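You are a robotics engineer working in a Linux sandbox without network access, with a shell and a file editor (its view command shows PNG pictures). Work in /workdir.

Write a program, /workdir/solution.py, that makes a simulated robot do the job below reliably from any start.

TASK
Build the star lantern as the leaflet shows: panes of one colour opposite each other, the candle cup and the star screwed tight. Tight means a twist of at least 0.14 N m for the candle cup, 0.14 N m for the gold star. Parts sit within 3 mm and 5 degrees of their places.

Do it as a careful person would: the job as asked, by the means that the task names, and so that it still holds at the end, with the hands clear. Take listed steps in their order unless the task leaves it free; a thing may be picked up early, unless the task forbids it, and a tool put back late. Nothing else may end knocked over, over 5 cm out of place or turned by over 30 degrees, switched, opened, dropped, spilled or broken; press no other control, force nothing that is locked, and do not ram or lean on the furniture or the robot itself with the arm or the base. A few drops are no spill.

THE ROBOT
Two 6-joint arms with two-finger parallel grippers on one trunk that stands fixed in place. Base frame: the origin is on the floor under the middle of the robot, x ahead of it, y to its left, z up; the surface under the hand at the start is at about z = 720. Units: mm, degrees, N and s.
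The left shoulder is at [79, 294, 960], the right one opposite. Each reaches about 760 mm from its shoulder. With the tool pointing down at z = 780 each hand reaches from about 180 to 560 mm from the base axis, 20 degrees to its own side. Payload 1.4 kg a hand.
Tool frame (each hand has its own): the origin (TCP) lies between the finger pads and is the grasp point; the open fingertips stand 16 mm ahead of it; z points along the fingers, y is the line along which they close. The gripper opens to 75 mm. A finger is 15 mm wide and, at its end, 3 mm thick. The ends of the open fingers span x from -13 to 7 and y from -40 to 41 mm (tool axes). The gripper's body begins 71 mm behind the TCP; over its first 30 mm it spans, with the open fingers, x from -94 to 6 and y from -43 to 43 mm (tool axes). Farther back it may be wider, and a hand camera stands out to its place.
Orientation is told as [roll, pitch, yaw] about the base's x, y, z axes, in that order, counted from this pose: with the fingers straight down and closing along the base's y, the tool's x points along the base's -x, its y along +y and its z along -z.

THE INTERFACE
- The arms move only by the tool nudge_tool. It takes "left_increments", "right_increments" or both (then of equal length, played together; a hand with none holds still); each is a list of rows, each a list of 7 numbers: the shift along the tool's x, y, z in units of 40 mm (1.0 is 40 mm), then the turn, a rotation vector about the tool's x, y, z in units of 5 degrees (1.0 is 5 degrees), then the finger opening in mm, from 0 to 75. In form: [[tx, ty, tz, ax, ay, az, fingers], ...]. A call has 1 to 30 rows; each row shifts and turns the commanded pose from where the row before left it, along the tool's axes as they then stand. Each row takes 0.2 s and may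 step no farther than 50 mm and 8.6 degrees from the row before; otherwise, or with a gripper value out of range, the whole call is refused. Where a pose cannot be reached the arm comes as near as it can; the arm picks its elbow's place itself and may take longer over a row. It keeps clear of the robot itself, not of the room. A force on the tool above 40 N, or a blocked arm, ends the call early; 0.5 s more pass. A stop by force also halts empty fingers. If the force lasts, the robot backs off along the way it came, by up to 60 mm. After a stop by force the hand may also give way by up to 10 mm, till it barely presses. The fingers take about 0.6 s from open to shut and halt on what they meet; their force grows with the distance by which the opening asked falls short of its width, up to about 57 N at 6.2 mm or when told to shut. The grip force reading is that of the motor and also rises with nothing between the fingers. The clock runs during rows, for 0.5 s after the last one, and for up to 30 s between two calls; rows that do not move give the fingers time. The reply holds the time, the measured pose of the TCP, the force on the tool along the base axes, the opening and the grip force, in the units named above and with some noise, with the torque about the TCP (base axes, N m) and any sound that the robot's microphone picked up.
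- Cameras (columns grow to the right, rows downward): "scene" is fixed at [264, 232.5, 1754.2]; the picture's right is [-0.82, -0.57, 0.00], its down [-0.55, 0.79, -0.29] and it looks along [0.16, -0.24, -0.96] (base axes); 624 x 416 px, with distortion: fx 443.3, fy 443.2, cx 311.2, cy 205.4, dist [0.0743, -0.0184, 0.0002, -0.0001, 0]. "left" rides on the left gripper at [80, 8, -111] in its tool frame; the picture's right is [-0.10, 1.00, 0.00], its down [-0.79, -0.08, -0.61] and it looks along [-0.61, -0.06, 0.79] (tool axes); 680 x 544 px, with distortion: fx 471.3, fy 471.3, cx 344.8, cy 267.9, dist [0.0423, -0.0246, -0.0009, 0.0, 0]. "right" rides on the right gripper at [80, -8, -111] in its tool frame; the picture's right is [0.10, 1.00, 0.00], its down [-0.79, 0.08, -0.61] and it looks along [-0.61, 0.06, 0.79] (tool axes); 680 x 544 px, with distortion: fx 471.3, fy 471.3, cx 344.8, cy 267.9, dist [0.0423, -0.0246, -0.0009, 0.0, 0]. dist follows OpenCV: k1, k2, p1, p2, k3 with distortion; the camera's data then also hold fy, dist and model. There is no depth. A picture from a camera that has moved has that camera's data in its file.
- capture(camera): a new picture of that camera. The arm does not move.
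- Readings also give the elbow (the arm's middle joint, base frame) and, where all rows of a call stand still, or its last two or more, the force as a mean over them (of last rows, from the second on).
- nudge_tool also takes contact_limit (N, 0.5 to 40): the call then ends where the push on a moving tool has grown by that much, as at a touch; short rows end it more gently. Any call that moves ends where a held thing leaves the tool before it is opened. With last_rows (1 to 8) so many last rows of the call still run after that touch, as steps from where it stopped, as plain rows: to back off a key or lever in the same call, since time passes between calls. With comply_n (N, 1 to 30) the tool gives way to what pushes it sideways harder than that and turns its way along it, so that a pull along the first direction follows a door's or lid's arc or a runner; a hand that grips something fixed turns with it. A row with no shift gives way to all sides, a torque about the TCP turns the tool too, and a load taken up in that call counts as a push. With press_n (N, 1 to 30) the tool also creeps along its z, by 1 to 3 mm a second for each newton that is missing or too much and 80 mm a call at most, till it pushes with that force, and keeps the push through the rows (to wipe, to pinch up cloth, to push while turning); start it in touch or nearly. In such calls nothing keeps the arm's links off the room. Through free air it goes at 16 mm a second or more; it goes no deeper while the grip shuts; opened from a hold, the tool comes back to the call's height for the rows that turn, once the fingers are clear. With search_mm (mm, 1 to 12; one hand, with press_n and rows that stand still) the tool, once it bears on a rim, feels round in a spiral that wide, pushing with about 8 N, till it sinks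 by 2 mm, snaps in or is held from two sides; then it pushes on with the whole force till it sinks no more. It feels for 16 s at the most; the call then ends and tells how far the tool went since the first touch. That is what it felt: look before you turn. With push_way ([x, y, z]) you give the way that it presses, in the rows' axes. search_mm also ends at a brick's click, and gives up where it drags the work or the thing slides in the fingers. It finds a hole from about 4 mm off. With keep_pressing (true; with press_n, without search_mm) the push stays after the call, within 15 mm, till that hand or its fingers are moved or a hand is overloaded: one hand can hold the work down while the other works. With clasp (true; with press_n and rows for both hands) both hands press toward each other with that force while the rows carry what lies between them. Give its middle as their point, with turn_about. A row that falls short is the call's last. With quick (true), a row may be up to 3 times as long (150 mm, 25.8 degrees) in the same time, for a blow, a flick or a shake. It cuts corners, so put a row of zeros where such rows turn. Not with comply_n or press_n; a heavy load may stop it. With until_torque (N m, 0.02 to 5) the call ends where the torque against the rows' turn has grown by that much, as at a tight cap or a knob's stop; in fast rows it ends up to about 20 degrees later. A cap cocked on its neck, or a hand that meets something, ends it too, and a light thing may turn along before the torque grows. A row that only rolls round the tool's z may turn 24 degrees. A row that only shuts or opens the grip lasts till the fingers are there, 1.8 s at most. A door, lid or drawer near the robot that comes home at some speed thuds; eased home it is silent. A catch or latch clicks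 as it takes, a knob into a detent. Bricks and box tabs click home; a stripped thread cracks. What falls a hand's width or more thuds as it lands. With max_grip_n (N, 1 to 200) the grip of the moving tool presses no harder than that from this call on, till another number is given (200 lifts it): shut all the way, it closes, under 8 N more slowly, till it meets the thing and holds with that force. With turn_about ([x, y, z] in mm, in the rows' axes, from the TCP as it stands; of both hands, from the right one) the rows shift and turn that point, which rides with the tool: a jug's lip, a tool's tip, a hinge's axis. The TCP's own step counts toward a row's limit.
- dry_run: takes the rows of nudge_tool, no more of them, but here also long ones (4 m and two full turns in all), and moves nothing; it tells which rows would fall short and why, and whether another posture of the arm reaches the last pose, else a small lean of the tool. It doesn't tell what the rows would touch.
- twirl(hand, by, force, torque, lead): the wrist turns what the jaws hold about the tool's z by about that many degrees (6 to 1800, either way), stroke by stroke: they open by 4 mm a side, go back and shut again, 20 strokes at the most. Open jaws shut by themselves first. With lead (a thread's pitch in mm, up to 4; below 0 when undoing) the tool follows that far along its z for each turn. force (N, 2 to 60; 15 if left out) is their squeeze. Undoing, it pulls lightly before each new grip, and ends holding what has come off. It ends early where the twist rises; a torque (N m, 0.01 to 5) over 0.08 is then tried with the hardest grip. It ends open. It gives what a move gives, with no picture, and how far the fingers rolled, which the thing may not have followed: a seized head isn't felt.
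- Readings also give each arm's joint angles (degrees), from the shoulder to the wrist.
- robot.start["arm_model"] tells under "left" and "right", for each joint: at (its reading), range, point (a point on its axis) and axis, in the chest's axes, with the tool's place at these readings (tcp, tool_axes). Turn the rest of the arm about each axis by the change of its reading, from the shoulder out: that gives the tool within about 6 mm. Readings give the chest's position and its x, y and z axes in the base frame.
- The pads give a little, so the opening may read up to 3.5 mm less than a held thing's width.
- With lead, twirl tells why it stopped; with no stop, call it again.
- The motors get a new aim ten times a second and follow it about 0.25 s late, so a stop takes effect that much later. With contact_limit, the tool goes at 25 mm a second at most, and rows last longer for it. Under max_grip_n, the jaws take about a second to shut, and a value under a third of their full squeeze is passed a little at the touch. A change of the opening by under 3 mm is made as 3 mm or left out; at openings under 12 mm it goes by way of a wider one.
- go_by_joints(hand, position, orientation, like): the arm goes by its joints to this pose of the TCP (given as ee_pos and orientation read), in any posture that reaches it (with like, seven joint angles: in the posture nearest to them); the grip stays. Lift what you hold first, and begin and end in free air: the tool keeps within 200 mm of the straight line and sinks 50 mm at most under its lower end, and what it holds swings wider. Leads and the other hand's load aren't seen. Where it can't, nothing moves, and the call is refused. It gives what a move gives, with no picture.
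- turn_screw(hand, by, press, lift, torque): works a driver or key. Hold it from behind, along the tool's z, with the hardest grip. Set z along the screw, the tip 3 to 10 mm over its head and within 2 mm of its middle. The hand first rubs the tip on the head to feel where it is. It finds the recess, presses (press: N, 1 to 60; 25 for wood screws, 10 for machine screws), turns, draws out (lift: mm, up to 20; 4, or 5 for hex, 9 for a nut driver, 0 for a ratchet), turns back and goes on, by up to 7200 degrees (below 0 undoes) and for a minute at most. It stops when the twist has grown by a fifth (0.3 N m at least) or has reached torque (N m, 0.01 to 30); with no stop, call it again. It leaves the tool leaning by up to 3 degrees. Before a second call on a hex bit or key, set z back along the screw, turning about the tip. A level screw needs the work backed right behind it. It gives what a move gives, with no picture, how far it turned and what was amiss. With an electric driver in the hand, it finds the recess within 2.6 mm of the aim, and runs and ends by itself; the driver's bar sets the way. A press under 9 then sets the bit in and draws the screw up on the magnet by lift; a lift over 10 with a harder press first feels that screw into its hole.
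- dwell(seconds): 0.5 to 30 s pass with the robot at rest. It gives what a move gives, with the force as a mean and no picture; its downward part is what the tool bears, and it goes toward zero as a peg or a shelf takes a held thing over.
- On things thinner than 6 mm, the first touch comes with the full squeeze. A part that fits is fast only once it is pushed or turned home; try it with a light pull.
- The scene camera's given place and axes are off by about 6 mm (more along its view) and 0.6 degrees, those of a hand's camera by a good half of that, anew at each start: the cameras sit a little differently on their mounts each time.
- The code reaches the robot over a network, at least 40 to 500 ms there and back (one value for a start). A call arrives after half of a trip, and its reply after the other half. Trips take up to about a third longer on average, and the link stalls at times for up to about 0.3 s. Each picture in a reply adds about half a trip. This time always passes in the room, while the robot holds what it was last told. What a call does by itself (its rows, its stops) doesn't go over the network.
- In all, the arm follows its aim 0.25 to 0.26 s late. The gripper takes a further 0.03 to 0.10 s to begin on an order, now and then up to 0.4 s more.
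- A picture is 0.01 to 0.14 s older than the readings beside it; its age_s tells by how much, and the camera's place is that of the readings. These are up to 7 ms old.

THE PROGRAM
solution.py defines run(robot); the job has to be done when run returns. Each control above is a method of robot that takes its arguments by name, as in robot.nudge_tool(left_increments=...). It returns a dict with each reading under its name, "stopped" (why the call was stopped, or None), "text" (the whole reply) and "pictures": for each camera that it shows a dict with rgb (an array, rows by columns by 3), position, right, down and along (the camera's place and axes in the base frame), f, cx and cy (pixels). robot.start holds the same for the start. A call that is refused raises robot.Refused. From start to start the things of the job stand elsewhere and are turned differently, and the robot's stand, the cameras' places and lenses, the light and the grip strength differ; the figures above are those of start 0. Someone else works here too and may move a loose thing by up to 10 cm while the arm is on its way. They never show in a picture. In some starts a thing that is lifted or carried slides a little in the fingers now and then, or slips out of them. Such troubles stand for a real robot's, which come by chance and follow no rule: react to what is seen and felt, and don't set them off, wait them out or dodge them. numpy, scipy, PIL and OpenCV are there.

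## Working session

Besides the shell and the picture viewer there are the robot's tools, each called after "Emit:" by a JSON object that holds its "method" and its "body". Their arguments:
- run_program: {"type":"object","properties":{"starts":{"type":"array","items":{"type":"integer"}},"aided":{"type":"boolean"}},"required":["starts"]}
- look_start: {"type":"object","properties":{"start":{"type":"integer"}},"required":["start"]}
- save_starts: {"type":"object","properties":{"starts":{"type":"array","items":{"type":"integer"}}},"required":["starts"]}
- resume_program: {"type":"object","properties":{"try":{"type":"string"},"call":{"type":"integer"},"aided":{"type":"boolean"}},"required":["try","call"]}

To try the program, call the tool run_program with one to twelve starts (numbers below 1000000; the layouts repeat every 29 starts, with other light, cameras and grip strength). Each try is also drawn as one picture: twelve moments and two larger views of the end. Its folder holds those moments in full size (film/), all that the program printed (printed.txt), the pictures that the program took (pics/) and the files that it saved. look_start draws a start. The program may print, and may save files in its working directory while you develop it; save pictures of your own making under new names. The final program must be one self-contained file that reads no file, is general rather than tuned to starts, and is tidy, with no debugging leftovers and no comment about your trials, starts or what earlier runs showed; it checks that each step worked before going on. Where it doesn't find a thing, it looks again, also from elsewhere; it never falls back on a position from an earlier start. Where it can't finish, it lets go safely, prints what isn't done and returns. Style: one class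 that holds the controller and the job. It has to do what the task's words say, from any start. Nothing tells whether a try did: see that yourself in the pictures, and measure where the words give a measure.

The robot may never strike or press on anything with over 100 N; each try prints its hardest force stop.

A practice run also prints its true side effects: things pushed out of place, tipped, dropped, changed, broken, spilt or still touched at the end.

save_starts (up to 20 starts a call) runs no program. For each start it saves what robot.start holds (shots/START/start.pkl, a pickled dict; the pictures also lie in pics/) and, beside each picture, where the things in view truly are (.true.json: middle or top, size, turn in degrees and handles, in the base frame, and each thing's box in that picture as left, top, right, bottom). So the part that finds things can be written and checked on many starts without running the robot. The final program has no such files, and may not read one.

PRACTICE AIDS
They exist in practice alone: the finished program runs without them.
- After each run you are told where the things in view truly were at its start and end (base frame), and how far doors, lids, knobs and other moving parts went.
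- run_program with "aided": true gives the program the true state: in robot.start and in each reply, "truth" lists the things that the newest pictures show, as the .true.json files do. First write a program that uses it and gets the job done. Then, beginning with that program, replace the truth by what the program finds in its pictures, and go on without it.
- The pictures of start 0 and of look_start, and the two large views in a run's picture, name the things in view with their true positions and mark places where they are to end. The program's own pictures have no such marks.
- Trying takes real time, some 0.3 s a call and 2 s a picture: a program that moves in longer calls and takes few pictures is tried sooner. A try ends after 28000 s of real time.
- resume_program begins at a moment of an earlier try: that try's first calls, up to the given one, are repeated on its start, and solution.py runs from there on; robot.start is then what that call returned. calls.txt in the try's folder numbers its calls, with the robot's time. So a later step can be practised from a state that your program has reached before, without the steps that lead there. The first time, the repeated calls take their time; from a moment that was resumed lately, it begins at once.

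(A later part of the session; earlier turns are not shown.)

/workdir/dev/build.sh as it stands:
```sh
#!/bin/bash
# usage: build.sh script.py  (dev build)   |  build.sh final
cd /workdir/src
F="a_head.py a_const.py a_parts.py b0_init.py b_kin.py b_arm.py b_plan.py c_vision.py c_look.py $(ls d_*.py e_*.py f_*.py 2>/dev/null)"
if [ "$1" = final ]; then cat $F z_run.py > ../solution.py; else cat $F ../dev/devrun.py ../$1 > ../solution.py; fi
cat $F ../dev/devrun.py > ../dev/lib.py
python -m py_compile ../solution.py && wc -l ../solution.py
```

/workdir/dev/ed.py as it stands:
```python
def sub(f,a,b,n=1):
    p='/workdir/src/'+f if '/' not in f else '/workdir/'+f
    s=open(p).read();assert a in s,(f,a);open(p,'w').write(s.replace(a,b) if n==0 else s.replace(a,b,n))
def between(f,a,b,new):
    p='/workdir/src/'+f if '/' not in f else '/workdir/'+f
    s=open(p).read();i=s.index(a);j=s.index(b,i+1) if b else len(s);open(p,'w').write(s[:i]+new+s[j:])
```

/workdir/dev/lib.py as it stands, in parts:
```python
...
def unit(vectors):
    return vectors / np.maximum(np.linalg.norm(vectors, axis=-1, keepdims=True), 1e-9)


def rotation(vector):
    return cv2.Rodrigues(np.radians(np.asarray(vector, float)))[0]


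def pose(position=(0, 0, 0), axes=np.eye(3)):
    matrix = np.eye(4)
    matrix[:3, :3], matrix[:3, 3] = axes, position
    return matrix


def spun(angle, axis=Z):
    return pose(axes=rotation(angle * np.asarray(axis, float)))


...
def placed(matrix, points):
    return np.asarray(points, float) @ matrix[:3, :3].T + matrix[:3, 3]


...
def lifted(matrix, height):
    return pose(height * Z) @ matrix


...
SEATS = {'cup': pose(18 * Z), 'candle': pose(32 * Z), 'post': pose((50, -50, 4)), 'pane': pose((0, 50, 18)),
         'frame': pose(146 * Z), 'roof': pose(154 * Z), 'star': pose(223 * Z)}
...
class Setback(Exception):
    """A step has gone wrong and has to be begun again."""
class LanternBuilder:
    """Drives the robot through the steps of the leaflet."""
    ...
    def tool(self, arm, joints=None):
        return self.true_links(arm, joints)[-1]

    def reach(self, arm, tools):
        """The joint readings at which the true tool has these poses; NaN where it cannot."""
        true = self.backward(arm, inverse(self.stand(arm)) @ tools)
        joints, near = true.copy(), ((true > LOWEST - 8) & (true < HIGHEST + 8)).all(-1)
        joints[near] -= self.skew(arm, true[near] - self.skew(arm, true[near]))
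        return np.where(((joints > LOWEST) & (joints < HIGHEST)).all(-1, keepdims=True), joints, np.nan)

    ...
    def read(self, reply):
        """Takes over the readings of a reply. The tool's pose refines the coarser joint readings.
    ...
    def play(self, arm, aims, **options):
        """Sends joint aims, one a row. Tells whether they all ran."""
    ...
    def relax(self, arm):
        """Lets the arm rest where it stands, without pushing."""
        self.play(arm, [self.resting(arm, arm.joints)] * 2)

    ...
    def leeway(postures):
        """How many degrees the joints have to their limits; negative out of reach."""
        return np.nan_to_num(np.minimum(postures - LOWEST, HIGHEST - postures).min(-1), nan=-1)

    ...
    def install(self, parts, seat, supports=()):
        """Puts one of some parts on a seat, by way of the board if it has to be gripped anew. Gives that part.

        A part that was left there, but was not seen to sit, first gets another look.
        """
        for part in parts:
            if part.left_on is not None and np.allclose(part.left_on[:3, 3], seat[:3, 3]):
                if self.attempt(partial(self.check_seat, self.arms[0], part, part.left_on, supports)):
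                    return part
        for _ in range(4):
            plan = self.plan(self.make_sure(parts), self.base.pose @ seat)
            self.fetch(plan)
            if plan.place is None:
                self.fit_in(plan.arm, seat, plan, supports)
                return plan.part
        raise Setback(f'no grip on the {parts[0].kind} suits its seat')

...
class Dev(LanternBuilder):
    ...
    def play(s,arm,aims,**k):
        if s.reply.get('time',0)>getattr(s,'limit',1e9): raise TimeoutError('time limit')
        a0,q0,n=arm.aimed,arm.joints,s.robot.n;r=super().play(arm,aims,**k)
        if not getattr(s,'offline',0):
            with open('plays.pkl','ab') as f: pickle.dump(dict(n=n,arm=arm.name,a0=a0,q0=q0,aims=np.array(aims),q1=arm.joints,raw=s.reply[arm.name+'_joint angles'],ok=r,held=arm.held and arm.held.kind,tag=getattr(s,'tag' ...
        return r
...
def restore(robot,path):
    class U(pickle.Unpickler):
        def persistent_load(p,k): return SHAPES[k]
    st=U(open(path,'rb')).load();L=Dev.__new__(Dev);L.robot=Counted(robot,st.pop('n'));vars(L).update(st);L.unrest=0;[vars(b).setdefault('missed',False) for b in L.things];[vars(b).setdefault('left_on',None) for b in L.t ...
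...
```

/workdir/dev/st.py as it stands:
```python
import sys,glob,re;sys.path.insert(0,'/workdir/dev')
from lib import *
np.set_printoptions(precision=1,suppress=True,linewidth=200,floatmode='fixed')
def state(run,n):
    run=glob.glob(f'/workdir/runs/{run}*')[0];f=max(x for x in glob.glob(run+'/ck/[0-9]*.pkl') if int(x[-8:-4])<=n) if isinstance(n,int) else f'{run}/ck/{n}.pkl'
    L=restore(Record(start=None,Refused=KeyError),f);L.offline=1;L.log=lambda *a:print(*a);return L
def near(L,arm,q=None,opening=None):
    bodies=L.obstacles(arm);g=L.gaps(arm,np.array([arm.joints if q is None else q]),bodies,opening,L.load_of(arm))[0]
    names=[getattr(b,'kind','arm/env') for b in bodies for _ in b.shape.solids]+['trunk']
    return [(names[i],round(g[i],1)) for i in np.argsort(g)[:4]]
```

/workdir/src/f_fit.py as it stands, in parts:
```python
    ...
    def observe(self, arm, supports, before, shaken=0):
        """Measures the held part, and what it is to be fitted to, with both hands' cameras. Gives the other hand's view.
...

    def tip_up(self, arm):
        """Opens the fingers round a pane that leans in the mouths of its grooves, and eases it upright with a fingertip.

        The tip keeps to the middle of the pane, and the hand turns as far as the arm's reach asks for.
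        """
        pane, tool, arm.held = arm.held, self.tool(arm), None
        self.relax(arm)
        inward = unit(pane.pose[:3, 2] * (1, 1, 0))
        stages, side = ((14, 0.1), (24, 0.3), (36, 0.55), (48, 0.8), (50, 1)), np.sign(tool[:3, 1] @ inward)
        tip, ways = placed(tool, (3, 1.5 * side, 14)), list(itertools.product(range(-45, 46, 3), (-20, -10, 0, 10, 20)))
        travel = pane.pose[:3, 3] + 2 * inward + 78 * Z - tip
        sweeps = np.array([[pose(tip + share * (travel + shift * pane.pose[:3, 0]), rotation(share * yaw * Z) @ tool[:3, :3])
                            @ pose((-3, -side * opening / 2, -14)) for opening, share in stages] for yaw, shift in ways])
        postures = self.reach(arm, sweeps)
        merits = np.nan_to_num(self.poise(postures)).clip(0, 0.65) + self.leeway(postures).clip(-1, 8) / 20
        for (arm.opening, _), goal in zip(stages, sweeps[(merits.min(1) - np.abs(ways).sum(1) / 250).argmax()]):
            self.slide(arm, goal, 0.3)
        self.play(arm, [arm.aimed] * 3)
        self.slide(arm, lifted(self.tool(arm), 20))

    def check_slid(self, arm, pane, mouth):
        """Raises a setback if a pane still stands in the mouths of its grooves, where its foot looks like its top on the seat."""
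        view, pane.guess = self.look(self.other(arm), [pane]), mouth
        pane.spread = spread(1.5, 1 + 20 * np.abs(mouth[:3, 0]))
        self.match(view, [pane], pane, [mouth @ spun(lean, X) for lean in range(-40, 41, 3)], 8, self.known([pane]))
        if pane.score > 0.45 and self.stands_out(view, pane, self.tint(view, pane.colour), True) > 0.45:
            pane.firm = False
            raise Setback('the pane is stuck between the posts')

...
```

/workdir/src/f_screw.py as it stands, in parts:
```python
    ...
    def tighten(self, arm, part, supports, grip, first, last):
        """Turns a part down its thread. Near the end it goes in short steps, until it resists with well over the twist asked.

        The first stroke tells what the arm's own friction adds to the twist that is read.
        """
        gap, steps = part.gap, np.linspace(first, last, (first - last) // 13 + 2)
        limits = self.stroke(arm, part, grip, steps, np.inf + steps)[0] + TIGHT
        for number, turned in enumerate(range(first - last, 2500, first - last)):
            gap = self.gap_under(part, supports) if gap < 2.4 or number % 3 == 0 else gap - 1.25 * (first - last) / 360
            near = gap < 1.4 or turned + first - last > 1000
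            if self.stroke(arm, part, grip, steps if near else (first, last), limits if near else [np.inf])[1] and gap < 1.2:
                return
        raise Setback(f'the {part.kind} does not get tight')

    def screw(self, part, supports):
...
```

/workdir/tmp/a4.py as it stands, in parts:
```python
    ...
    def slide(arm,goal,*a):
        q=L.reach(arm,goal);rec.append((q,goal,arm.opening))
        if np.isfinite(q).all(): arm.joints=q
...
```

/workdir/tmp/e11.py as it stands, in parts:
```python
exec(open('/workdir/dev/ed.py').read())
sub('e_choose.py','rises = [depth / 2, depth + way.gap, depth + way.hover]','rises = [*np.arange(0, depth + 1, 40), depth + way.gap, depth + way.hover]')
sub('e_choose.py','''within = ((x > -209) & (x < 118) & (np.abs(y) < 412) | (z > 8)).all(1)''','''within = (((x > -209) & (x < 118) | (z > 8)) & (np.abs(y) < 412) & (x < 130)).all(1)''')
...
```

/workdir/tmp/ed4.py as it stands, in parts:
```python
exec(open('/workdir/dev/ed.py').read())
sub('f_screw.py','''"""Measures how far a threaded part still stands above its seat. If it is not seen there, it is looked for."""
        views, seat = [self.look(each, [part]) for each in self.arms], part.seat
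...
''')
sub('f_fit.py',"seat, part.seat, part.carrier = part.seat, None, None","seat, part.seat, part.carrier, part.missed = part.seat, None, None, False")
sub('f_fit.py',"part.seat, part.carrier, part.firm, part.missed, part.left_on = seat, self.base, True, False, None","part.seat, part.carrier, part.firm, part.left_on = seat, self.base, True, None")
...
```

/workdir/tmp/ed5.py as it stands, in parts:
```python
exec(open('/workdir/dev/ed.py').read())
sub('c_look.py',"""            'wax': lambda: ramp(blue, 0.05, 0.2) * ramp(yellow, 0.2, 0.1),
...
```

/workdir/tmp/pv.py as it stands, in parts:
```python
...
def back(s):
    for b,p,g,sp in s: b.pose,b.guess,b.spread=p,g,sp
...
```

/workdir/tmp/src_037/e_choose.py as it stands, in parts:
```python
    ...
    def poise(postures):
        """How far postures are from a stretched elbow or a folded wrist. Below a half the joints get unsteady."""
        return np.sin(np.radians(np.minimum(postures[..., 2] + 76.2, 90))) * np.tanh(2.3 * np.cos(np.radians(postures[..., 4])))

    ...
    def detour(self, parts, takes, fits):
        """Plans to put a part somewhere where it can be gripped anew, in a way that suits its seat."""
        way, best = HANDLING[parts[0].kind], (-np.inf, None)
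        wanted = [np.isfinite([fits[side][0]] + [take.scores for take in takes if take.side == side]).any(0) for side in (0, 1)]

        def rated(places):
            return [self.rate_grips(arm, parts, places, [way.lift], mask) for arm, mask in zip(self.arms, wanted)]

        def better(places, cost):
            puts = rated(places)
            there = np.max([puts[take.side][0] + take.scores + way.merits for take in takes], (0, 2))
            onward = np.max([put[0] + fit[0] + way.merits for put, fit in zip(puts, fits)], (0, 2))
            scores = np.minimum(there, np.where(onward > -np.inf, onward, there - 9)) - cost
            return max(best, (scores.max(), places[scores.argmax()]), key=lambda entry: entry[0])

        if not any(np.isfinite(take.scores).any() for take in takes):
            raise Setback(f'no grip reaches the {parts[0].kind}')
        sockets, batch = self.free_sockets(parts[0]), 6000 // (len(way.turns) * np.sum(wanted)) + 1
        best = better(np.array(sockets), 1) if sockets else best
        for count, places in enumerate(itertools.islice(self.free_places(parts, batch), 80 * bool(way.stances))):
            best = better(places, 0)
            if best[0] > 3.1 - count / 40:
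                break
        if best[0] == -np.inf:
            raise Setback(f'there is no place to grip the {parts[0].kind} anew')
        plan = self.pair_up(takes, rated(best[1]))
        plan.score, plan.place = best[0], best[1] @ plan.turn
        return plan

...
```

```bash
cd /workdir; cat src/e_grip.py; cat src/d_survey.py
```

```text
    # ---------------------------------------------------------------- taking hold

    def measure(self, views, part, loose=()):
        """Finds a part near its guessed pose in each view by itself, then fits it to all of them at once."""
        free, matches, best = [part, *loose], [], (0, part.pose)
        marks = free + [body for body in self.resting_things(free) if body.firm]
        shift, turn = np.sqrt([part.spread.diagonal()[:3].max(), part.spread.diagonal()[3:5].max()])
        for view in views:
            part.pose = part.guess
            distance = np.linalg.norm(view.pose[:3, 3] - placed(part.pose, part.shape.middle * Z))
            radius = 4 + 2.5 * min(shift + turn, 14) * view.focal[0] / distance
            starts = self.draws(part, 10 + int(np.sqrt(part.spread[5, 5])))
            found = self.match(view, [part], part, starts, radius, self.known([part])) > 0.5
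            best = max(best, (part.score * min(part.marks, 100), part.pose), key=lambda entry: entry[0])
            matches += [self.matched(view, body, own, 1) for body, own in zip(marks, self.outlines(view, marks, self.known(marks)))
                        if len(own[0]) and (found if body is part else view.fair)]
        part.pose = best[1]
        for width in (12, 4):
            self.solve(matches, [*views, *free], width)
        self.fit(views, marks, [*views, *free], self.known(marks), (2, 1.4, 1, 0.8))
        if part.kind == 'post' and part.score > 0.6:
            self.face_grooves(views, part)

    def face_grooves(self, views, post):
        """Turns a post's model about its axis, so that its grooves lie where the views show dark lines."""
        grid, votes = np.array([[(-9.9, y, z) for z in range(22, 136, 6)] for y in (-7, -5, -1.2, 0, 1.2, 5, 7)]), np.zeros(4)
        for view, turn in itertools.product(views, range(4)):
            face = post.pose @ spun(90 * turn)
            points = placed(face, grid)
            sight = points[3, 9] - view.pose[:3, 3]
            shown = self.visible(view, points.reshape(-1, 3), self.known()).reshape(7, -1).all(0)
            if shown.sum() > 4 and view.focal[0] * (sight @ face[:3, 0]) / (sight @ sight) > 0.7:
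                pixels = self.project(view, points[:, shown]).astype(np.float32)
                light = np.log(cv2.remap(view.image, pixels, None, cv2.INTER_LINEAR).sum(2) + 20)
                darkness = np.median(np.minimum(light[:2].mean(0), light[5:].mean(0)) - light[2:5].min(0))
                votes[turn] += np.clip(darkness - 0.25, -0.25, 0.5)
        post.pose = post.pose @ spun(90 * (votes + np.roll(votes, 1) + (0.15, 0, 0, 0)).argmax())

    def confirm(self, view, part):
        """Fits a part at rest anew, close to where it was or else a little farther off. Tells whether it is there."""
        before, upright = part.pose, part.pose[2, 2] > 0.9
        doubt = {'post': spread(0.5, (0.5, 0.5, 1.5)), 'pane': spread((1.5, 1, 0.4), (1, 0.4, 1)), 'star': spread(2.5, 3.5)}
        doubt = doubt.get(part.kind if upright or part.kind == 'star' else None, spread((3, 3, 0.4), (0.3, 0.3, 3)))
        for part.spread, least in ((doubt, 0.55), (9 * doubt, 0.55), (spread(5, 8), 0.64)):
            part.guess = before
            self.measure([view], part)
            part.firm = part.score > least and part.marks > 25
            if part.firm:
                return True
        part.pose = before
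        return False

    def aim(self, arm, tool, point, slack, tries=10):
        """Brings the tool to a nearby pose, with a point that rides on it within some slack."""
        goal = self.reach(arm, tool)
        if np.isnan(goal).any():
            raise Setback('out of reach')
        self.anchor(arm)
        if (np.abs(goal - arm.joints) > 1.2).any():
            self.slide(arm, tool)
        return self.trim(arm, goal, point, slack, tries)

    def open_wide(self, arm):
        """Opens an empty hand fully if there is room, which clears its camera's view."""
        if not arm.held and arm.opening < 75 and self.clearance(arm, arm.joints[None], self.obstacles(arm), 75)[0] > 4:
            self.fingers(arm, 75)

    def come_up(self, arm, tool, width):
        """Takes the open hand to where it stands off from a grip."""
        goal = self.reach(arm, tool @ pose(-STAND_OFF * Z))
        if np.isfinite(goal).all() and self.clearance(arm, goal[None], self.obstacles(arm, partner=False), arm.opening)[0] < 10:
            self.fingers(arm, width + SPARE)
        self.travel(arm, goal)
        self.open_wide(arm)

    def take(self, arm, part, grip):
        """Grips a part, after a look at it from close by, and lifts it."""
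        way, expected = HANDLING[part.kind], part.pose
        self.park(self.other(arm))
        self.come_up(arm, part.pose @ grip, way.width)
        view = self.look(arm, [part])
        shown = len(self.outlines(view, [part], self.known([part]))[0][0]) > 40
        if shown and not self.confirm(view, part):
            raise Setback(f'the {part.kind} is not where it was')
        if np.abs(difference(part.pose @ grip, expected @ grip)).max() > 9:
            raise Setback(f'the {part.kind} has shifted')
        tool = self.tool(arm) @ arm.mount @ inverse(view.pose) @ part.pose @ grip
        self.fingers(arm, way.width + SPARE)
        self.slide(arm, lifted(tool, 1.5))
        self.aim(arm, tool, tool[:3, 3], np.diag([0.5, 0.8, 0.6, 0.6, 0.5, 0.6]) @ self.in_axes(tool))
        off = difference(np.eye(4), inverse(self.tool(arm)) @ tool)
        if np.abs(off).max() < 5:
            self.fingers(arm, 0, 60)
        part.origin = part.pose
        arm.held, arm.grasp = part, inverse(grip @ moved(np.eye(4), off * (1, 0, 1, 0, 1, 0)))
        if not -4.5 < arm.width - way.width < 3:
            self.let_go(arm)
            part.firm = False
            raise Setback(f'the grip on the {part.kind} has missed')
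        flat = 0.3 if part.kind == 'pane' else 1
        arm.grasp_doubt, arm.stop = spread((1.5, 0.5 * flat, 1.5), (0.7 * flat, 2, 0.7 * flat)), None
        self.slide(arm, lifted(self.tool(arm), self.lift_for(part)))
        if part.kind != 'pane':
            self.see_grasp(arm)

    def on_lantern(self, part):
        return np.abs(placed(inverse(self.base.pose), placed(part.pose, part.shape.middle * Z))[:2]).max() < 65

    def lift_for(self, part):
        """How far a part has to rise to come clear. A pane between the posts has to rise above them."""
        between = part.kind == 'pane' and self.on_lantern(part)
        return max(HANDLING[part.kind].lift, between * (self.base.pose[2, 3] + 166 - part.pose[2, 3]))

    def check_hold(self, arm):
        """Raises a setback if the hand has lost its part."""
        part, stop, arm.stop = arm.held, arm.stop, None
        if part and (arm.width < HANDLING[part.kind].width - 6 or 'held thing left' in str(stop)):
            arm.held, part.pose, part.firm = None, part.origin, False
            self.fingers(arm, HANDLING[part.kind].width + SPARE)
            raise Setback(f'the {part.kind} has slipped out of the hand')

    def set_down(self, arm, place):
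        """Sets the held part down on the board, or sticks it into its rack."""
        part, way = arm.held, HANDLING[arm.held.kind]
        if part.kind in RACKS and place[2, 2] > 0.9:
            self.claim(arm, place[None])
            self.enter(arm, lifted(place, RACKS[part.kind].depth), None)
        else:
            self.travel(arm, self.reach(arm, lifted(place, way.lift) @ inverse(arm.grasp)))
            self.look(arm)
            self.see_grasp(arm)
            tool = lifted(place, 5) @ inverse(arm.grasp)
            self.slide(arm, lifted(tool, 1))
            self.aim(arm, tool, tool[:3, 3], np.diag([0.2, 0.2, 0.4, 0.7, 0.7, 0.3]))
        self.slide(arm, lifted(place, -3) @ inverse(arm.grasp), 0.25)
        if part.pose[2, 3] > place[2, 3] + 10:
            self.slide(arm, lifted(self.tool(arm), way.lift))
            raise Setback(f'the {part.kind} is held up on its way down')
        self.let_go(arm)
        part.pose, arm.soon = place, []
        self.confirm(self.look(arm, [part]), part)

    @staticmethod
    def in_axes(frame):
        return np.kron(np.eye(2), frame[:3, :3].T)

    def see_grasp(self, arm):
        """Finds how the held part sits between the fingers, in the hand's own picture."""
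        view, part = self.snap(arm.name), arm.held
        view.pose = self.tool(arm) @ arm.mount
        self.screen(arm, view)
        part.guess, part.spread = part.pose, self.held_spread(arm, 0)
        self.match(view, [part], part, self.draws(part, 12), 20, keep=4)
        if part.score > 0.45 and part.marks > 20:
            arm.grasp = inverse(self.tool(arm)) @ part.pose
        self.carry_along(arm)
        return view

    def held_spread(self, arm, share=1.0):
        """How doubtful the held part's pose is: by its seat in the fingers, and by the arm's errors."""
        tool, foot = self.tool(arm), arm.held.pose[:3, 3]
        lever = np.eye(6)
        lever[:3, 3:] = np.radians(np.cross(np.eye(3), foot - tool[:3, 3])).T
        lever = lever @ self.in_axes(tool).T
        return lever @ arm.grasp_doubt @ lever.T + share * self.tool_doubt(arm, foot)

    def let_go(self, arm):
        """Opens the fingers and draws them away from the part."""
        part, arm.held = arm.held, None
        self.relax(arm)
        self.fingers(arm, HANDLING[part.kind].width + SPARE)
        self.play(arm, [arm.aimed] * 2)
        self.slide(arm, self.tool(arm) @ pose(-STAND_OFF * Z))
        self.open_wide(arm)

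    # ---------------------------------------------------------------- finding the parts

    def survey(self):
        """Finds the board and the parts, and lets each arm find out where it truly is."""
        self.things, self.board = [], None
        for arm in self.arms:
            self.anchor(arm)
        first = self.look_over()
        board = self.find_board(first)
        if board is None:
            for arm in self.arms:
                self.follow(arm, [arm.joints, arm.home])
            raise Setback('the board is not to be seen')
        self.board, self.base = self.add('board', board), self.add('base', board)
        self.posts = [self.add('post', board @ socket) for socket in RACKS['post'].sockets]
        self.panes = [self.add('pane', board @ socket @ spun(1.9, X)) for socket in RACKS['pane'].sockets]
        self.go_home()
        view = max(first, self.look_over(), key=lambda view: len(self.bare_board(view)))
        self.frame, self.roof, self.candle, self.cup, self.star = loose = [
            self.add(kind) for kind in ('frame', 'roof', 'candle', 'cup', 'star')]
        for part in loose:
            self.find(view, part)
        for arm in self.arms:
            self.calibrate(arm)
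        for part in [part for part in loose if part.pose is None or not self.inspect(part)]:
            self.attempt(partial(self.locate, part))
        for part in loose:
            part.firm = False
        self.tell_colours(view)

    def calibrate(self, arm):
        """Looks at the board from several sides, until the arm's errors are known."""
        views = []
        for spot in [(0, 0, 0), (-90, 170 * arm.side, 0), (-40, 60 * arm.side, 0), (-60, 0, 0), (0, 0, 0)]:
            if len(views) < 3 and self.watch(arm, placed(self.board.pose, spot), [self.base], (340, 400), views):
                view = self.look(arm, [self.star])
                views += [view] * int(view.sure)
        self.travel(arm, arm.home)

    def tell_colours(self, view):
        """Sorts the panes into two red and two green ones. If a view leaves a doubt, a hand's camera looks as well."""
        grid, arm = np.mgrid[-40:41:5, -1.5:1.6:3, 10:125:5].reshape(3, -1).T, self.arms[1]
        verdicts, views = np.zeros(4), []
        for _ in range(5):
            redness = self.tint(view, 'red') - self.tint(view, 'green')
            for number, pane in enumerate(self.panes):
                points = placed(pane.pose, grid)
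                pixels = self.project(view, points[self.visible(view, points, self.known())]).round().astype(int)
                verdicts[number] += redness[pixels[:, 1], pixels[:, 0]].sum() / (len(pixels) + 25)
                pane.colour = 'red' if verdicts[number] > 0 else 'green'
            if (verdicts > 0.4).sum() == (verdicts < -0.4).sum() == 2:
                return
            self.watch(arm, np.mean([pane.pose[:3, 3] for pane in self.panes], 0) + 80 * Z, [], (300, 360), views, steep=3)
            view = self.look(arm)
            views.append(view)
        raise Setback('the colours of the panes are not to be told')

    def locate(self, part):
        """Looks for a part: from above with the arms out of the way, then with the hands' cameras."""
        self.go_home()
        for spot in [None, None, (-120, 0), (-120, -150), (-120, 150), (20, -250), (20, 250), (-230, -100), (-230, 100), (60, 0)]:
            if spot is None:
                view = self.look_over()
            else:
                arm = self.arms[int(spot[1] <= 0)]
                if not self.watch(arm, placed(self.board.pose, (*spot, 0)), [], (300, 360), steep=3):
                    continue
                view = self.look(arm)
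            if self.find(view, part) and self.inspect(part):
                return
        raise Setback(f'the {part.kind} is not to be found')

    def inspect(self, part):
        """Finds out from close by just how a part rests. Tells whether it is there."""
        believed, middle = part.pose, placed(part.pose, part.shape.middle * Z)
        for arm in sorted(self.arms, key=lambda arm: np.linalg.norm(arm.foot - middle)):
            part.pose, part.firm, part.spread = believed, False, spread(5, 10)
            if not arm.held and self.watch(arm, middle, [part], (215, 270, 330), steep=5):
                view = self.look(arm, [part])
                if part.kind != 'star' and self.confirm(view, part):
                    return True
                if self.find(view, part, middle) and self.confirm(view, part):
                    return True
        part.pose = None
        return False
```

```bash
cd /workdir; cat > /tmp/e.py <<'E'
exec(open('/workdir/dev/ed.py').read())
between('f_fit.py','    def tip_up','    def check_slid','''    def tip_up(self, arm):
        """Opens the fingers round a pane that leans in the mouths of its grooves, and sweeps it upright with a fingertip.

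        The leaning pane tilts both its loose posts, and slides down when they swing back. For them to do so together,
        the tip bears on the pane's middle and goes the last part in one. The hand turns as far as its reach asks for.
        """
        pane, tool, arm.held = arm.held, self.tool(arm), None
        self.relax(arm)
        inward = unit(pane.pose[:3, 2] * (1, 1, 0))
        stages, side = ((14, 0.1), (26, 0.2), (38, 0.3), (50, 0.4), (50, 1)), np.sign(tool[:3, 1] @ inward)
        tip, ways = placed(tool, (3, 1.5 * side, 14)), list(itertools.product(range(-45, 46, 3), (-20, -10, 0, 10, 20)))
        travel = pane.pose[:3, 3] - 3 * inward + 78 * Z - tip
        sweeps = np.array([[pose(tip + share * (travel + shift * pane.pose[:3, 0]), rotation(share * yaw * Z) @ tool[:3, :3])
                            @ pose((-3, -side * opening / 2, -14)) for opening, share in stages] for yaw, shift in ways])
        postures = self.reach(arm, sweeps)
        merits = np.nan_to_num(self.poise(postures)).clip(0, 0.65) + self.leeway(postures).clip(-1, 8) / 20
        for (arm.opening, share), goal in zip(stages, sweeps[(merits.min(1) - np.abs(ways) @ (0.004, 0.015)).argmax()]):
            self.slide(arm, goal, 0.3 if share < 1 else 2)
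        self.play(arm, [arm.aimed] * 3)
        self.slide(arm, lifted(self.tool(arm), 20))

''')
sub('f_screw.py','''and gap < 1.2:
                return
''','''and gap < 1.2:
                part.gap = 0
                return
''')
sub('e_choose.py','''            raise Setback(f'no grip reaches the {parts[0].kind}')''','''            for part in parts:
                part.firm = False
            raise Setback(f'no grip reaches the {parts[0].kind}')''')
E
python /tmp/e.py; grep -n "\.gap" src/*.py | grep -v "way.gap"; cat > t/tip.py <<'E'
def run(robot):
    L=restore(robot,f'/workdir/runs/038_start141/ck/0774.pkl');L.limit=1e9;L.keep=lambda *a,**k:0;L.check=lambda *a,**k:0
    arm=L.arms[1];seat=spun(-90)@SEATS['pane']
    posts=[post for post in L.posts if np.linalg.norm((post.seat-seat)[:2,3])<60]
    L.observe(arm,posts,None)
    LanternBuilder.tip_up(L,arm)
E
dev/build.sh t/tip.py; cat tmp/a4.py
```

```text
src/b_plan.py:53:        return self.gaps(arm, postures, bodies, opening, load).min(1)
src/b_plan.py:63:        at_ends, weights = self.gaps(arm, ends, bodies, load=load), np.array([9, 9, 7, 4, 3, 2])
src/b_plan.py:72:            fine = (self.gaps(arm, postures, bodies, load=load) >= needed).all(1)
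src/e_choose.py:22:                gaps = self.gaps(arm, stage[fine], bodies, width + SPARE * (number < 3)) + 5 * self.unrest
src/f_fit.py:282:        part.pose = part.guess = lifted(self.seat_now(seat, supports), part.gap)
src/f_screw.py:27:        part.gap = part.pose[2, 3] - self.seat_now(part.seat, supports)[2, 3]
src/f_screw.py:28:        return part.gap
src/f_screw.py:62:        gap, steps = part.gap, np.linspace(first, last, (first - last) // 13 + 2)
src/f_screw.py:65:            gap = self.gap_under(part, supports) if gap < 2.4 or number % 3 == 0 else gap - 1.25 * (first - last) / 360
src/f_screw.py:68:                part.gap = 0
src/f_screw.py:78:        self.gap_under(part, supports)
2419 ../solution.py
exec(open('/workdir/dev/st.py').read())
for run in sorted(glob.glob('/workdir/runs/037*')):
  log=open(run+'/log.txt').read()
  for step in (8,9):
    if f'STEP {step} ' not in log: continue
    part=log[log.index(f'STEP {step} '):]
    if 'SEAT pane' not in part: continue
    part=part[:part.index('SEAT pane')]
    if 'GROOVED True' not in part: continue
    plan=re.findall(r'PLAN pane.*',part)[-1];n=int(re.findall(r'\[(\d+) \d+s\] GROOVED True',part)[-1])
    if 'lean0' in plan: continue
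    L=state(os.path.basename(run),n);arm=[a for a in L.arms if a.held][0];pane=arm.held
    foot=pane.pose[:3,3].copy();out=-unit(pane.pose[:3,2]*(1,1,0));tool=L.tool(arm);side=-np.sign(tool[:3,1]@out);al=pane.pose[:3,0]
    rec=[];L.play=lambda *a,**k:True
    def slide(arm,goal,*a):
        q=L.reach(arm,goal);rec.append((q,goal,arm.opening))
        if np.isfinite(q).all(): arm.joints=q
    L.slide=slide;q0=arm.joints
    LanternBuilder.tip_up(L,arm)
    s=''
    for q,t,w in rec[:5]:
        pts=np.array([(x,0,z) for z,far,th in FINGER_SECTIONS for x in (8.5,far)]);pts=np.concatenate([np.linspace(a,b,8) for a,b in zip(pts,pts[2:])])
        def ang(sg):
            p=placed(t,pts+(0,sg*w/2,0))-foot;p=p[(np.abs(p@al)<44)&(np.linalg.norm(p-np.outer(p@al,al),axis=1)<127)]
            return np.degrees(np.arctan2(-p@out-1.5*sg*side,p[:,2])),p
        a,p=ang(side);k=a.argmin();b=ang(-side)[0]
        cl=L.clearance(arm,q[None],L.obstacles(arm,[pane]),w)[0] if np.isfinite(q).all() else np.nan
        s+=' [%.0f/%.0f al%.0f z%.0f c%.0f]'%(a[k],b.max(),p[k]@al,p[k][2],cl)
    print(run[-3:],step,plan[27:70].split('cpu')[0],'yaw %.0f'%difference(rec[4][1],tool)[5],'q',q0,rec[4][0],'\n     ',s)
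```

Emit:
{"method": "resume_program", "body": {"try": "038_start141", "call": 774, "aided": true}}

```text
start 141: the program ran to its end; ended at 1728 s after 9 calls; force stops 0; side effects: none; picture: runs/047_start141/film.png
truly, at the start (base frame, mm): short candle middle [461.0, -100.0, 765.0], turned -13.0 degrees; grooved post middle [530.0, 210.0, 807.0], turned -90.0 degrees; grooved post middle [530.0, 270.0, 807.0], turned -90.0 degrees; grooved post middle [530.0, 330.0, 807.0], turned -90.0 degrees; grooved post middle [530.0, 390.0, 807.0], turned -90.0 degrees; red pane middle [540.0, -217.0, 793.0], turned 0.0 degrees; green pane middle [540.0, -269.0, 793.0], turned 0.0 degrees; red pane middle [540.0, -321.0, 793.0], turned 0.0 degrees; green pane middle [540.0, -373.0, 793.0], turned 0.0 degrees; top frame middle [728.0, 319.0, 738.0], turned -101.0 degrees; tin roof middle [692.0, -290.0, 768.0], turned 82.0 degrees; candle cup middle [538.0, 40.0, 744.0], turned 12.0 degrees; gold star middle [476.0, -53.0, 737.0], turned 14.0 degrees
truly, at the end (base frame, mm): short candle middle [660.0, 11.0, 797.0], turned -12.0 degrees; grooved post middle [610.0, -40.0, 811.0], turned -179.0 degrees; grooved post middle [609.0, 60.0, 811.0], turned 90.0 degrees; grooved post middle [709.0, 60.0, 811.0], turned 90.0 degrees; grooved post middle [709.0, -40.0, 811.0], turned -90.0 degrees; red pane middle [709.0, 9.0, 811.0], turned 90.0 degrees; green pane middle [540.0, -270.0, 793.0], turned 0.0 degrees; red pane middle [540.0, -322.0, 793.0], turned 0.0 degrees; green pane middle [540.0, -374.0, 793.0], turned 0.0 degrees; top frame middle [728.0, 319.0, 738.0], turned -101.0 degrees; tin roof middle [692.0, -290.0, 768.0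], turned 82.0 degrees; candle cup middle [659.0, 10.0, 762.0], turned -35.0 degrees; lantern board middle [615.0, 10.0, 734.0], turned -90.0 degrees; lantern base middle [659.0, 10.0, 742.0], turned -90.0 degrees; lantern leaflet middle [919.0, -64.0, 853.0], turned -88.0 degrees
```

```bash
cd /workdir; sed -e 's/037\*/038*/' tmp/a4.py > tmp/a5.py; timeout 100 python tmp/a5.py 2>&1 | cut -c1-220; dev/build.sh final; python - <<'E'
import ast,builtins
src=open('/workdir/solution.py').read()
import re
t=ast.parse(src)
cls=[n for n in t.body if isinstance(n,ast.ClassDef)]
print([c.name for c in cls])
meth={f.name for c in cls for f in c.body if isinstance(f,ast.FunctionDef)}
attrs=set(re.findall(r'self\.(\w+)',src))
assigned={n.attr for n in ast.walk(t) if isinstance(n,ast.Attribute) and isinstance(n.ctx,ast.Store)}
print('unknown',attrs-meth-assigned);print('unused',{m for m in meth if len(re.findall(r'\b'+m+r'\b',src))<2})
g={};exec(compile(src,'s','exec'),g)
loc={n.id for n in ast.walk(t) if isinstance(n,ast.Name) and isinstance(n.ctx,ast.Store)}|{a.arg for n in ast.walk(t) if isinstance(n,ast.arguments) for a in n.args+n.kwonlyargs+[x for x in (n.vararg,n.kwarg) if x]}|{n.name for n in ast.walk(t) if isinstance(n,(ast.FunctionDef,ast.ExceptHandler))}
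print('undefined',{n.id for n in ast.walk(t) if isinstance(n,ast.Name)}-loc-set(g)-set(dir(builtins)))
print('unused globals',[k for k in g if not k.startswith('__') and len(re.findall(r'\b'+k+r'\b',src))<2])
E
```

```text
120 8  0.   0. 110.] tilt 60 berth h128 lean28 cp yaw -15 q [  9.6  39.9 -19.3 -64.9  55.6  73.1] [  9.4  47.7 -29.8 -73.9  44.6  57.8] 
       [24/21 al7 z86 c30] [21/14 al6 z84 c30] [19/7 al5 z83 c30] [16/-0 al4 z82 c30] [-5/-14 al-2 z74 c30]
121 8 -15.   0. 110.] tilt 60 berth h128 lean28 c yaw -24 q [ 13.8  43.5 -24.6 -64.6  52.0  69.9] [ 16.7  48.9 -31.4 -77.3  30.5  48.3] 
       [25/21 al-9 z82 c30] [22/13 al-8 z81 c30] [20/6 al-8 z80 c30] [17/-2 al-7 z79 c30] [-4/-14 al-4 z74 c30]
123 8  0.   0. 110.] tilt 60 berth h128 lean28 cp yaw -15 q [ 15.3  39.7 -18.2 -73.4  51.0  62.5] [ 14.9  49.3 -33.0 -77.1  39.3  49.9] 
       [25/21 al3 z84 c30] [23/14 al2 z83 c30] [20/6 al2 z82 c30] [17/-1 al1 z80 c30] [-5/-14 al-3 z74 c30]
125 8  15.   0. 102.] tilt 55 berth h128 lean12 c yaw -15 q [ 26.4  40.2 -27.7 -52.7  39.8  50.0] [ 24.0  40.4 -24.6 -62.9  31.4  38.2] 
       [10/5 al15 z86 c30] [8/-1 al12 z85 c30] [7/-7 al10 z84 c30] [6/-13 al8 z82 c30] [-4/-20 al-5 z74 c30]
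126 8 -15.   0. 118.] tilt 50 berth h128 lean36 c yaw -39 q [ 11.1  46.9 -30.7 -60.4  42.2  79.6] [ 15.9  60.5 -54.4 -63.1   6.3  50.7] 
       [33/29 al-12 z80 c30] [30/22 al-13 z80 c30] [27/15 al-6 z86 c30] [23/6 al-7 z86 c30] [-3/-11 al-15 z82 c30]
126 9   0.   0. 102.] tilt 65 berth h128 lean16 c yaw -18 q [  9.0  47.3 -32.7 -45.8  61.0  72.8] [  9.0  44.5 -22.4 -72.6  48.6  49.6] 
       [13/9 al5 z85 c30] [11/2 al4 z84 c30] [10/-4 al3 z82 c30] [8/-11 al3 z81 c30] [-4/-17 al-2 z73 c30]
128 8 -15.   0. 110.] tilt 60 berth h128 lean28 c yaw -21 q [ 13.9  42.6 -22.7 -66.9  51.7  68.1] [ 16.2  49.2 -32.0 -77.4  33.1  48.6] 
       [25/21 al-9 z81 c30] [23/14 al-8 z80 c30] [20/6 al-8 z79 c30] [17/-2 al-7 z79 c30] [-4/-14 al-4 z74 c29]
130 8   0.   0. 110.] tilt 55 berth h128 lean24 c yaw -15 q [ 22.4  39.8 -22.1 -63.3  43.5  59.7] [ 21.3  48.4 -34.2 -66.4  32.9  48.5] 
       [21/17 al4 z87 c30] [19/10 al3 z86 c30] [16/3 al3 z84 c30] [14/-4 al2 z83 c30] [-4/-15 al-4 z74 c30]
133 8  0.   0. 110.] tilt 60 berth h128 lean28 cp yaw -15 q [ 11.1  39.3 -18.4 -66.0  51.2  76.4] [ 11.0  47.5 -30.8 -72.7  40.1  61.5] 
       [25/21 al5 z81 c30] [22/14 al4 z80 c30] [20/6 al3 z79 c30] [16/-1 al2 z78 c29] [-5/-14 al-3 z74 c22]
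141 8 -15.   0. 118.] tilt 60 berth h128 lean36 c yaw -42 q [ 17.6  49.1 -30.3 -74.5  50.6  71.0] [ 24.3  61.7 -51.4 -78.2   7.3  44.7] 
       [34/30 al-5 z83 c30] [31/23 al-5 z82 c30] [27/16 al-5 z81 c30] [24/8 al-5 z80 c30] [-4/-5 al-4 z74 c30]
142 8   0.   0. 110.] tilt 45 berth h128 lean28 c yaw -30 q [  8.8  39.4 -25.0 -50.4  39.7  82.1] [ 11.6  46.0 -34.5 -60.9  17.3  54.4] 
       [25/21 al4 z81 c21] [22/15 al12 z87 c21] [19/8 al11 z87 c21] [17/0 al10 z86 c19] [-3/-6 al5 z82 c11]
142 9  15.   0. 102.] tilt 55 berth h128 lean12 c yaw -9 q [  8.0  35.8 -20.2 -38.7  53.0  79.1] [  4.9  39.7 -24.5 -45.0  50.4  70.5] 
       [9/5 al19 z82 c20] [8/-0 al16 z81 c21] [6/-6 al14 z80 c22] [5/-13 al11 z79 c23] [-4/-20 al-3 z74 c30]
144 8  0.   0. 110.] tilt 45 berth h128 lean28 cp yaw -33 q [  7.7  39.8 -26.0 -48.9  42.9  79.4] [ 11.1  45.6 -33.2 -62.4  17.6  49.0] 
       [25/21 al4 z83 c30] [22/15 al11 z89 c30] [20/8 al11 z88 c30] [17/1 al10 z87 c30] [-4/-6 al5 z82 c30]
144 9  15.   0. 102.] tilt 50 berth h128 lean12 c yaw -12 q [  8.6  36.0 -22.4 -35.6  49.2  75.1] [  6.1  38.3 -24.4 -44.4  45.0  63.0] 
       [9/5 al15 z81 c16] [8/-1 al13 z80 c17] [6/-7 al11 z79 c18] [5/-13 al9 z78 c20] [-4/-19 al-4 z74 c26]
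148 8  0.   0. 110.] tilt 60 berth h128 lean20 cp yaw 12 q [-13.3  38.5 -20.3 -57.2 -54.8 -68.4] [-12.6  45.0 -27.4 -66.6 -47.1 -55.3] 
       [18/14 al4 z88 c19] [16/7 al4 z87 c25] [14/1 al3 z85 c30] [11/-6 al2 z83 c30] [-4/-17 al-2 z74 c30]
2244 ../solution.py
['Setback', 'LanternBuilder']
unknown set()
unused {'__init__'}
undefined set()
unused globals ['run']
```

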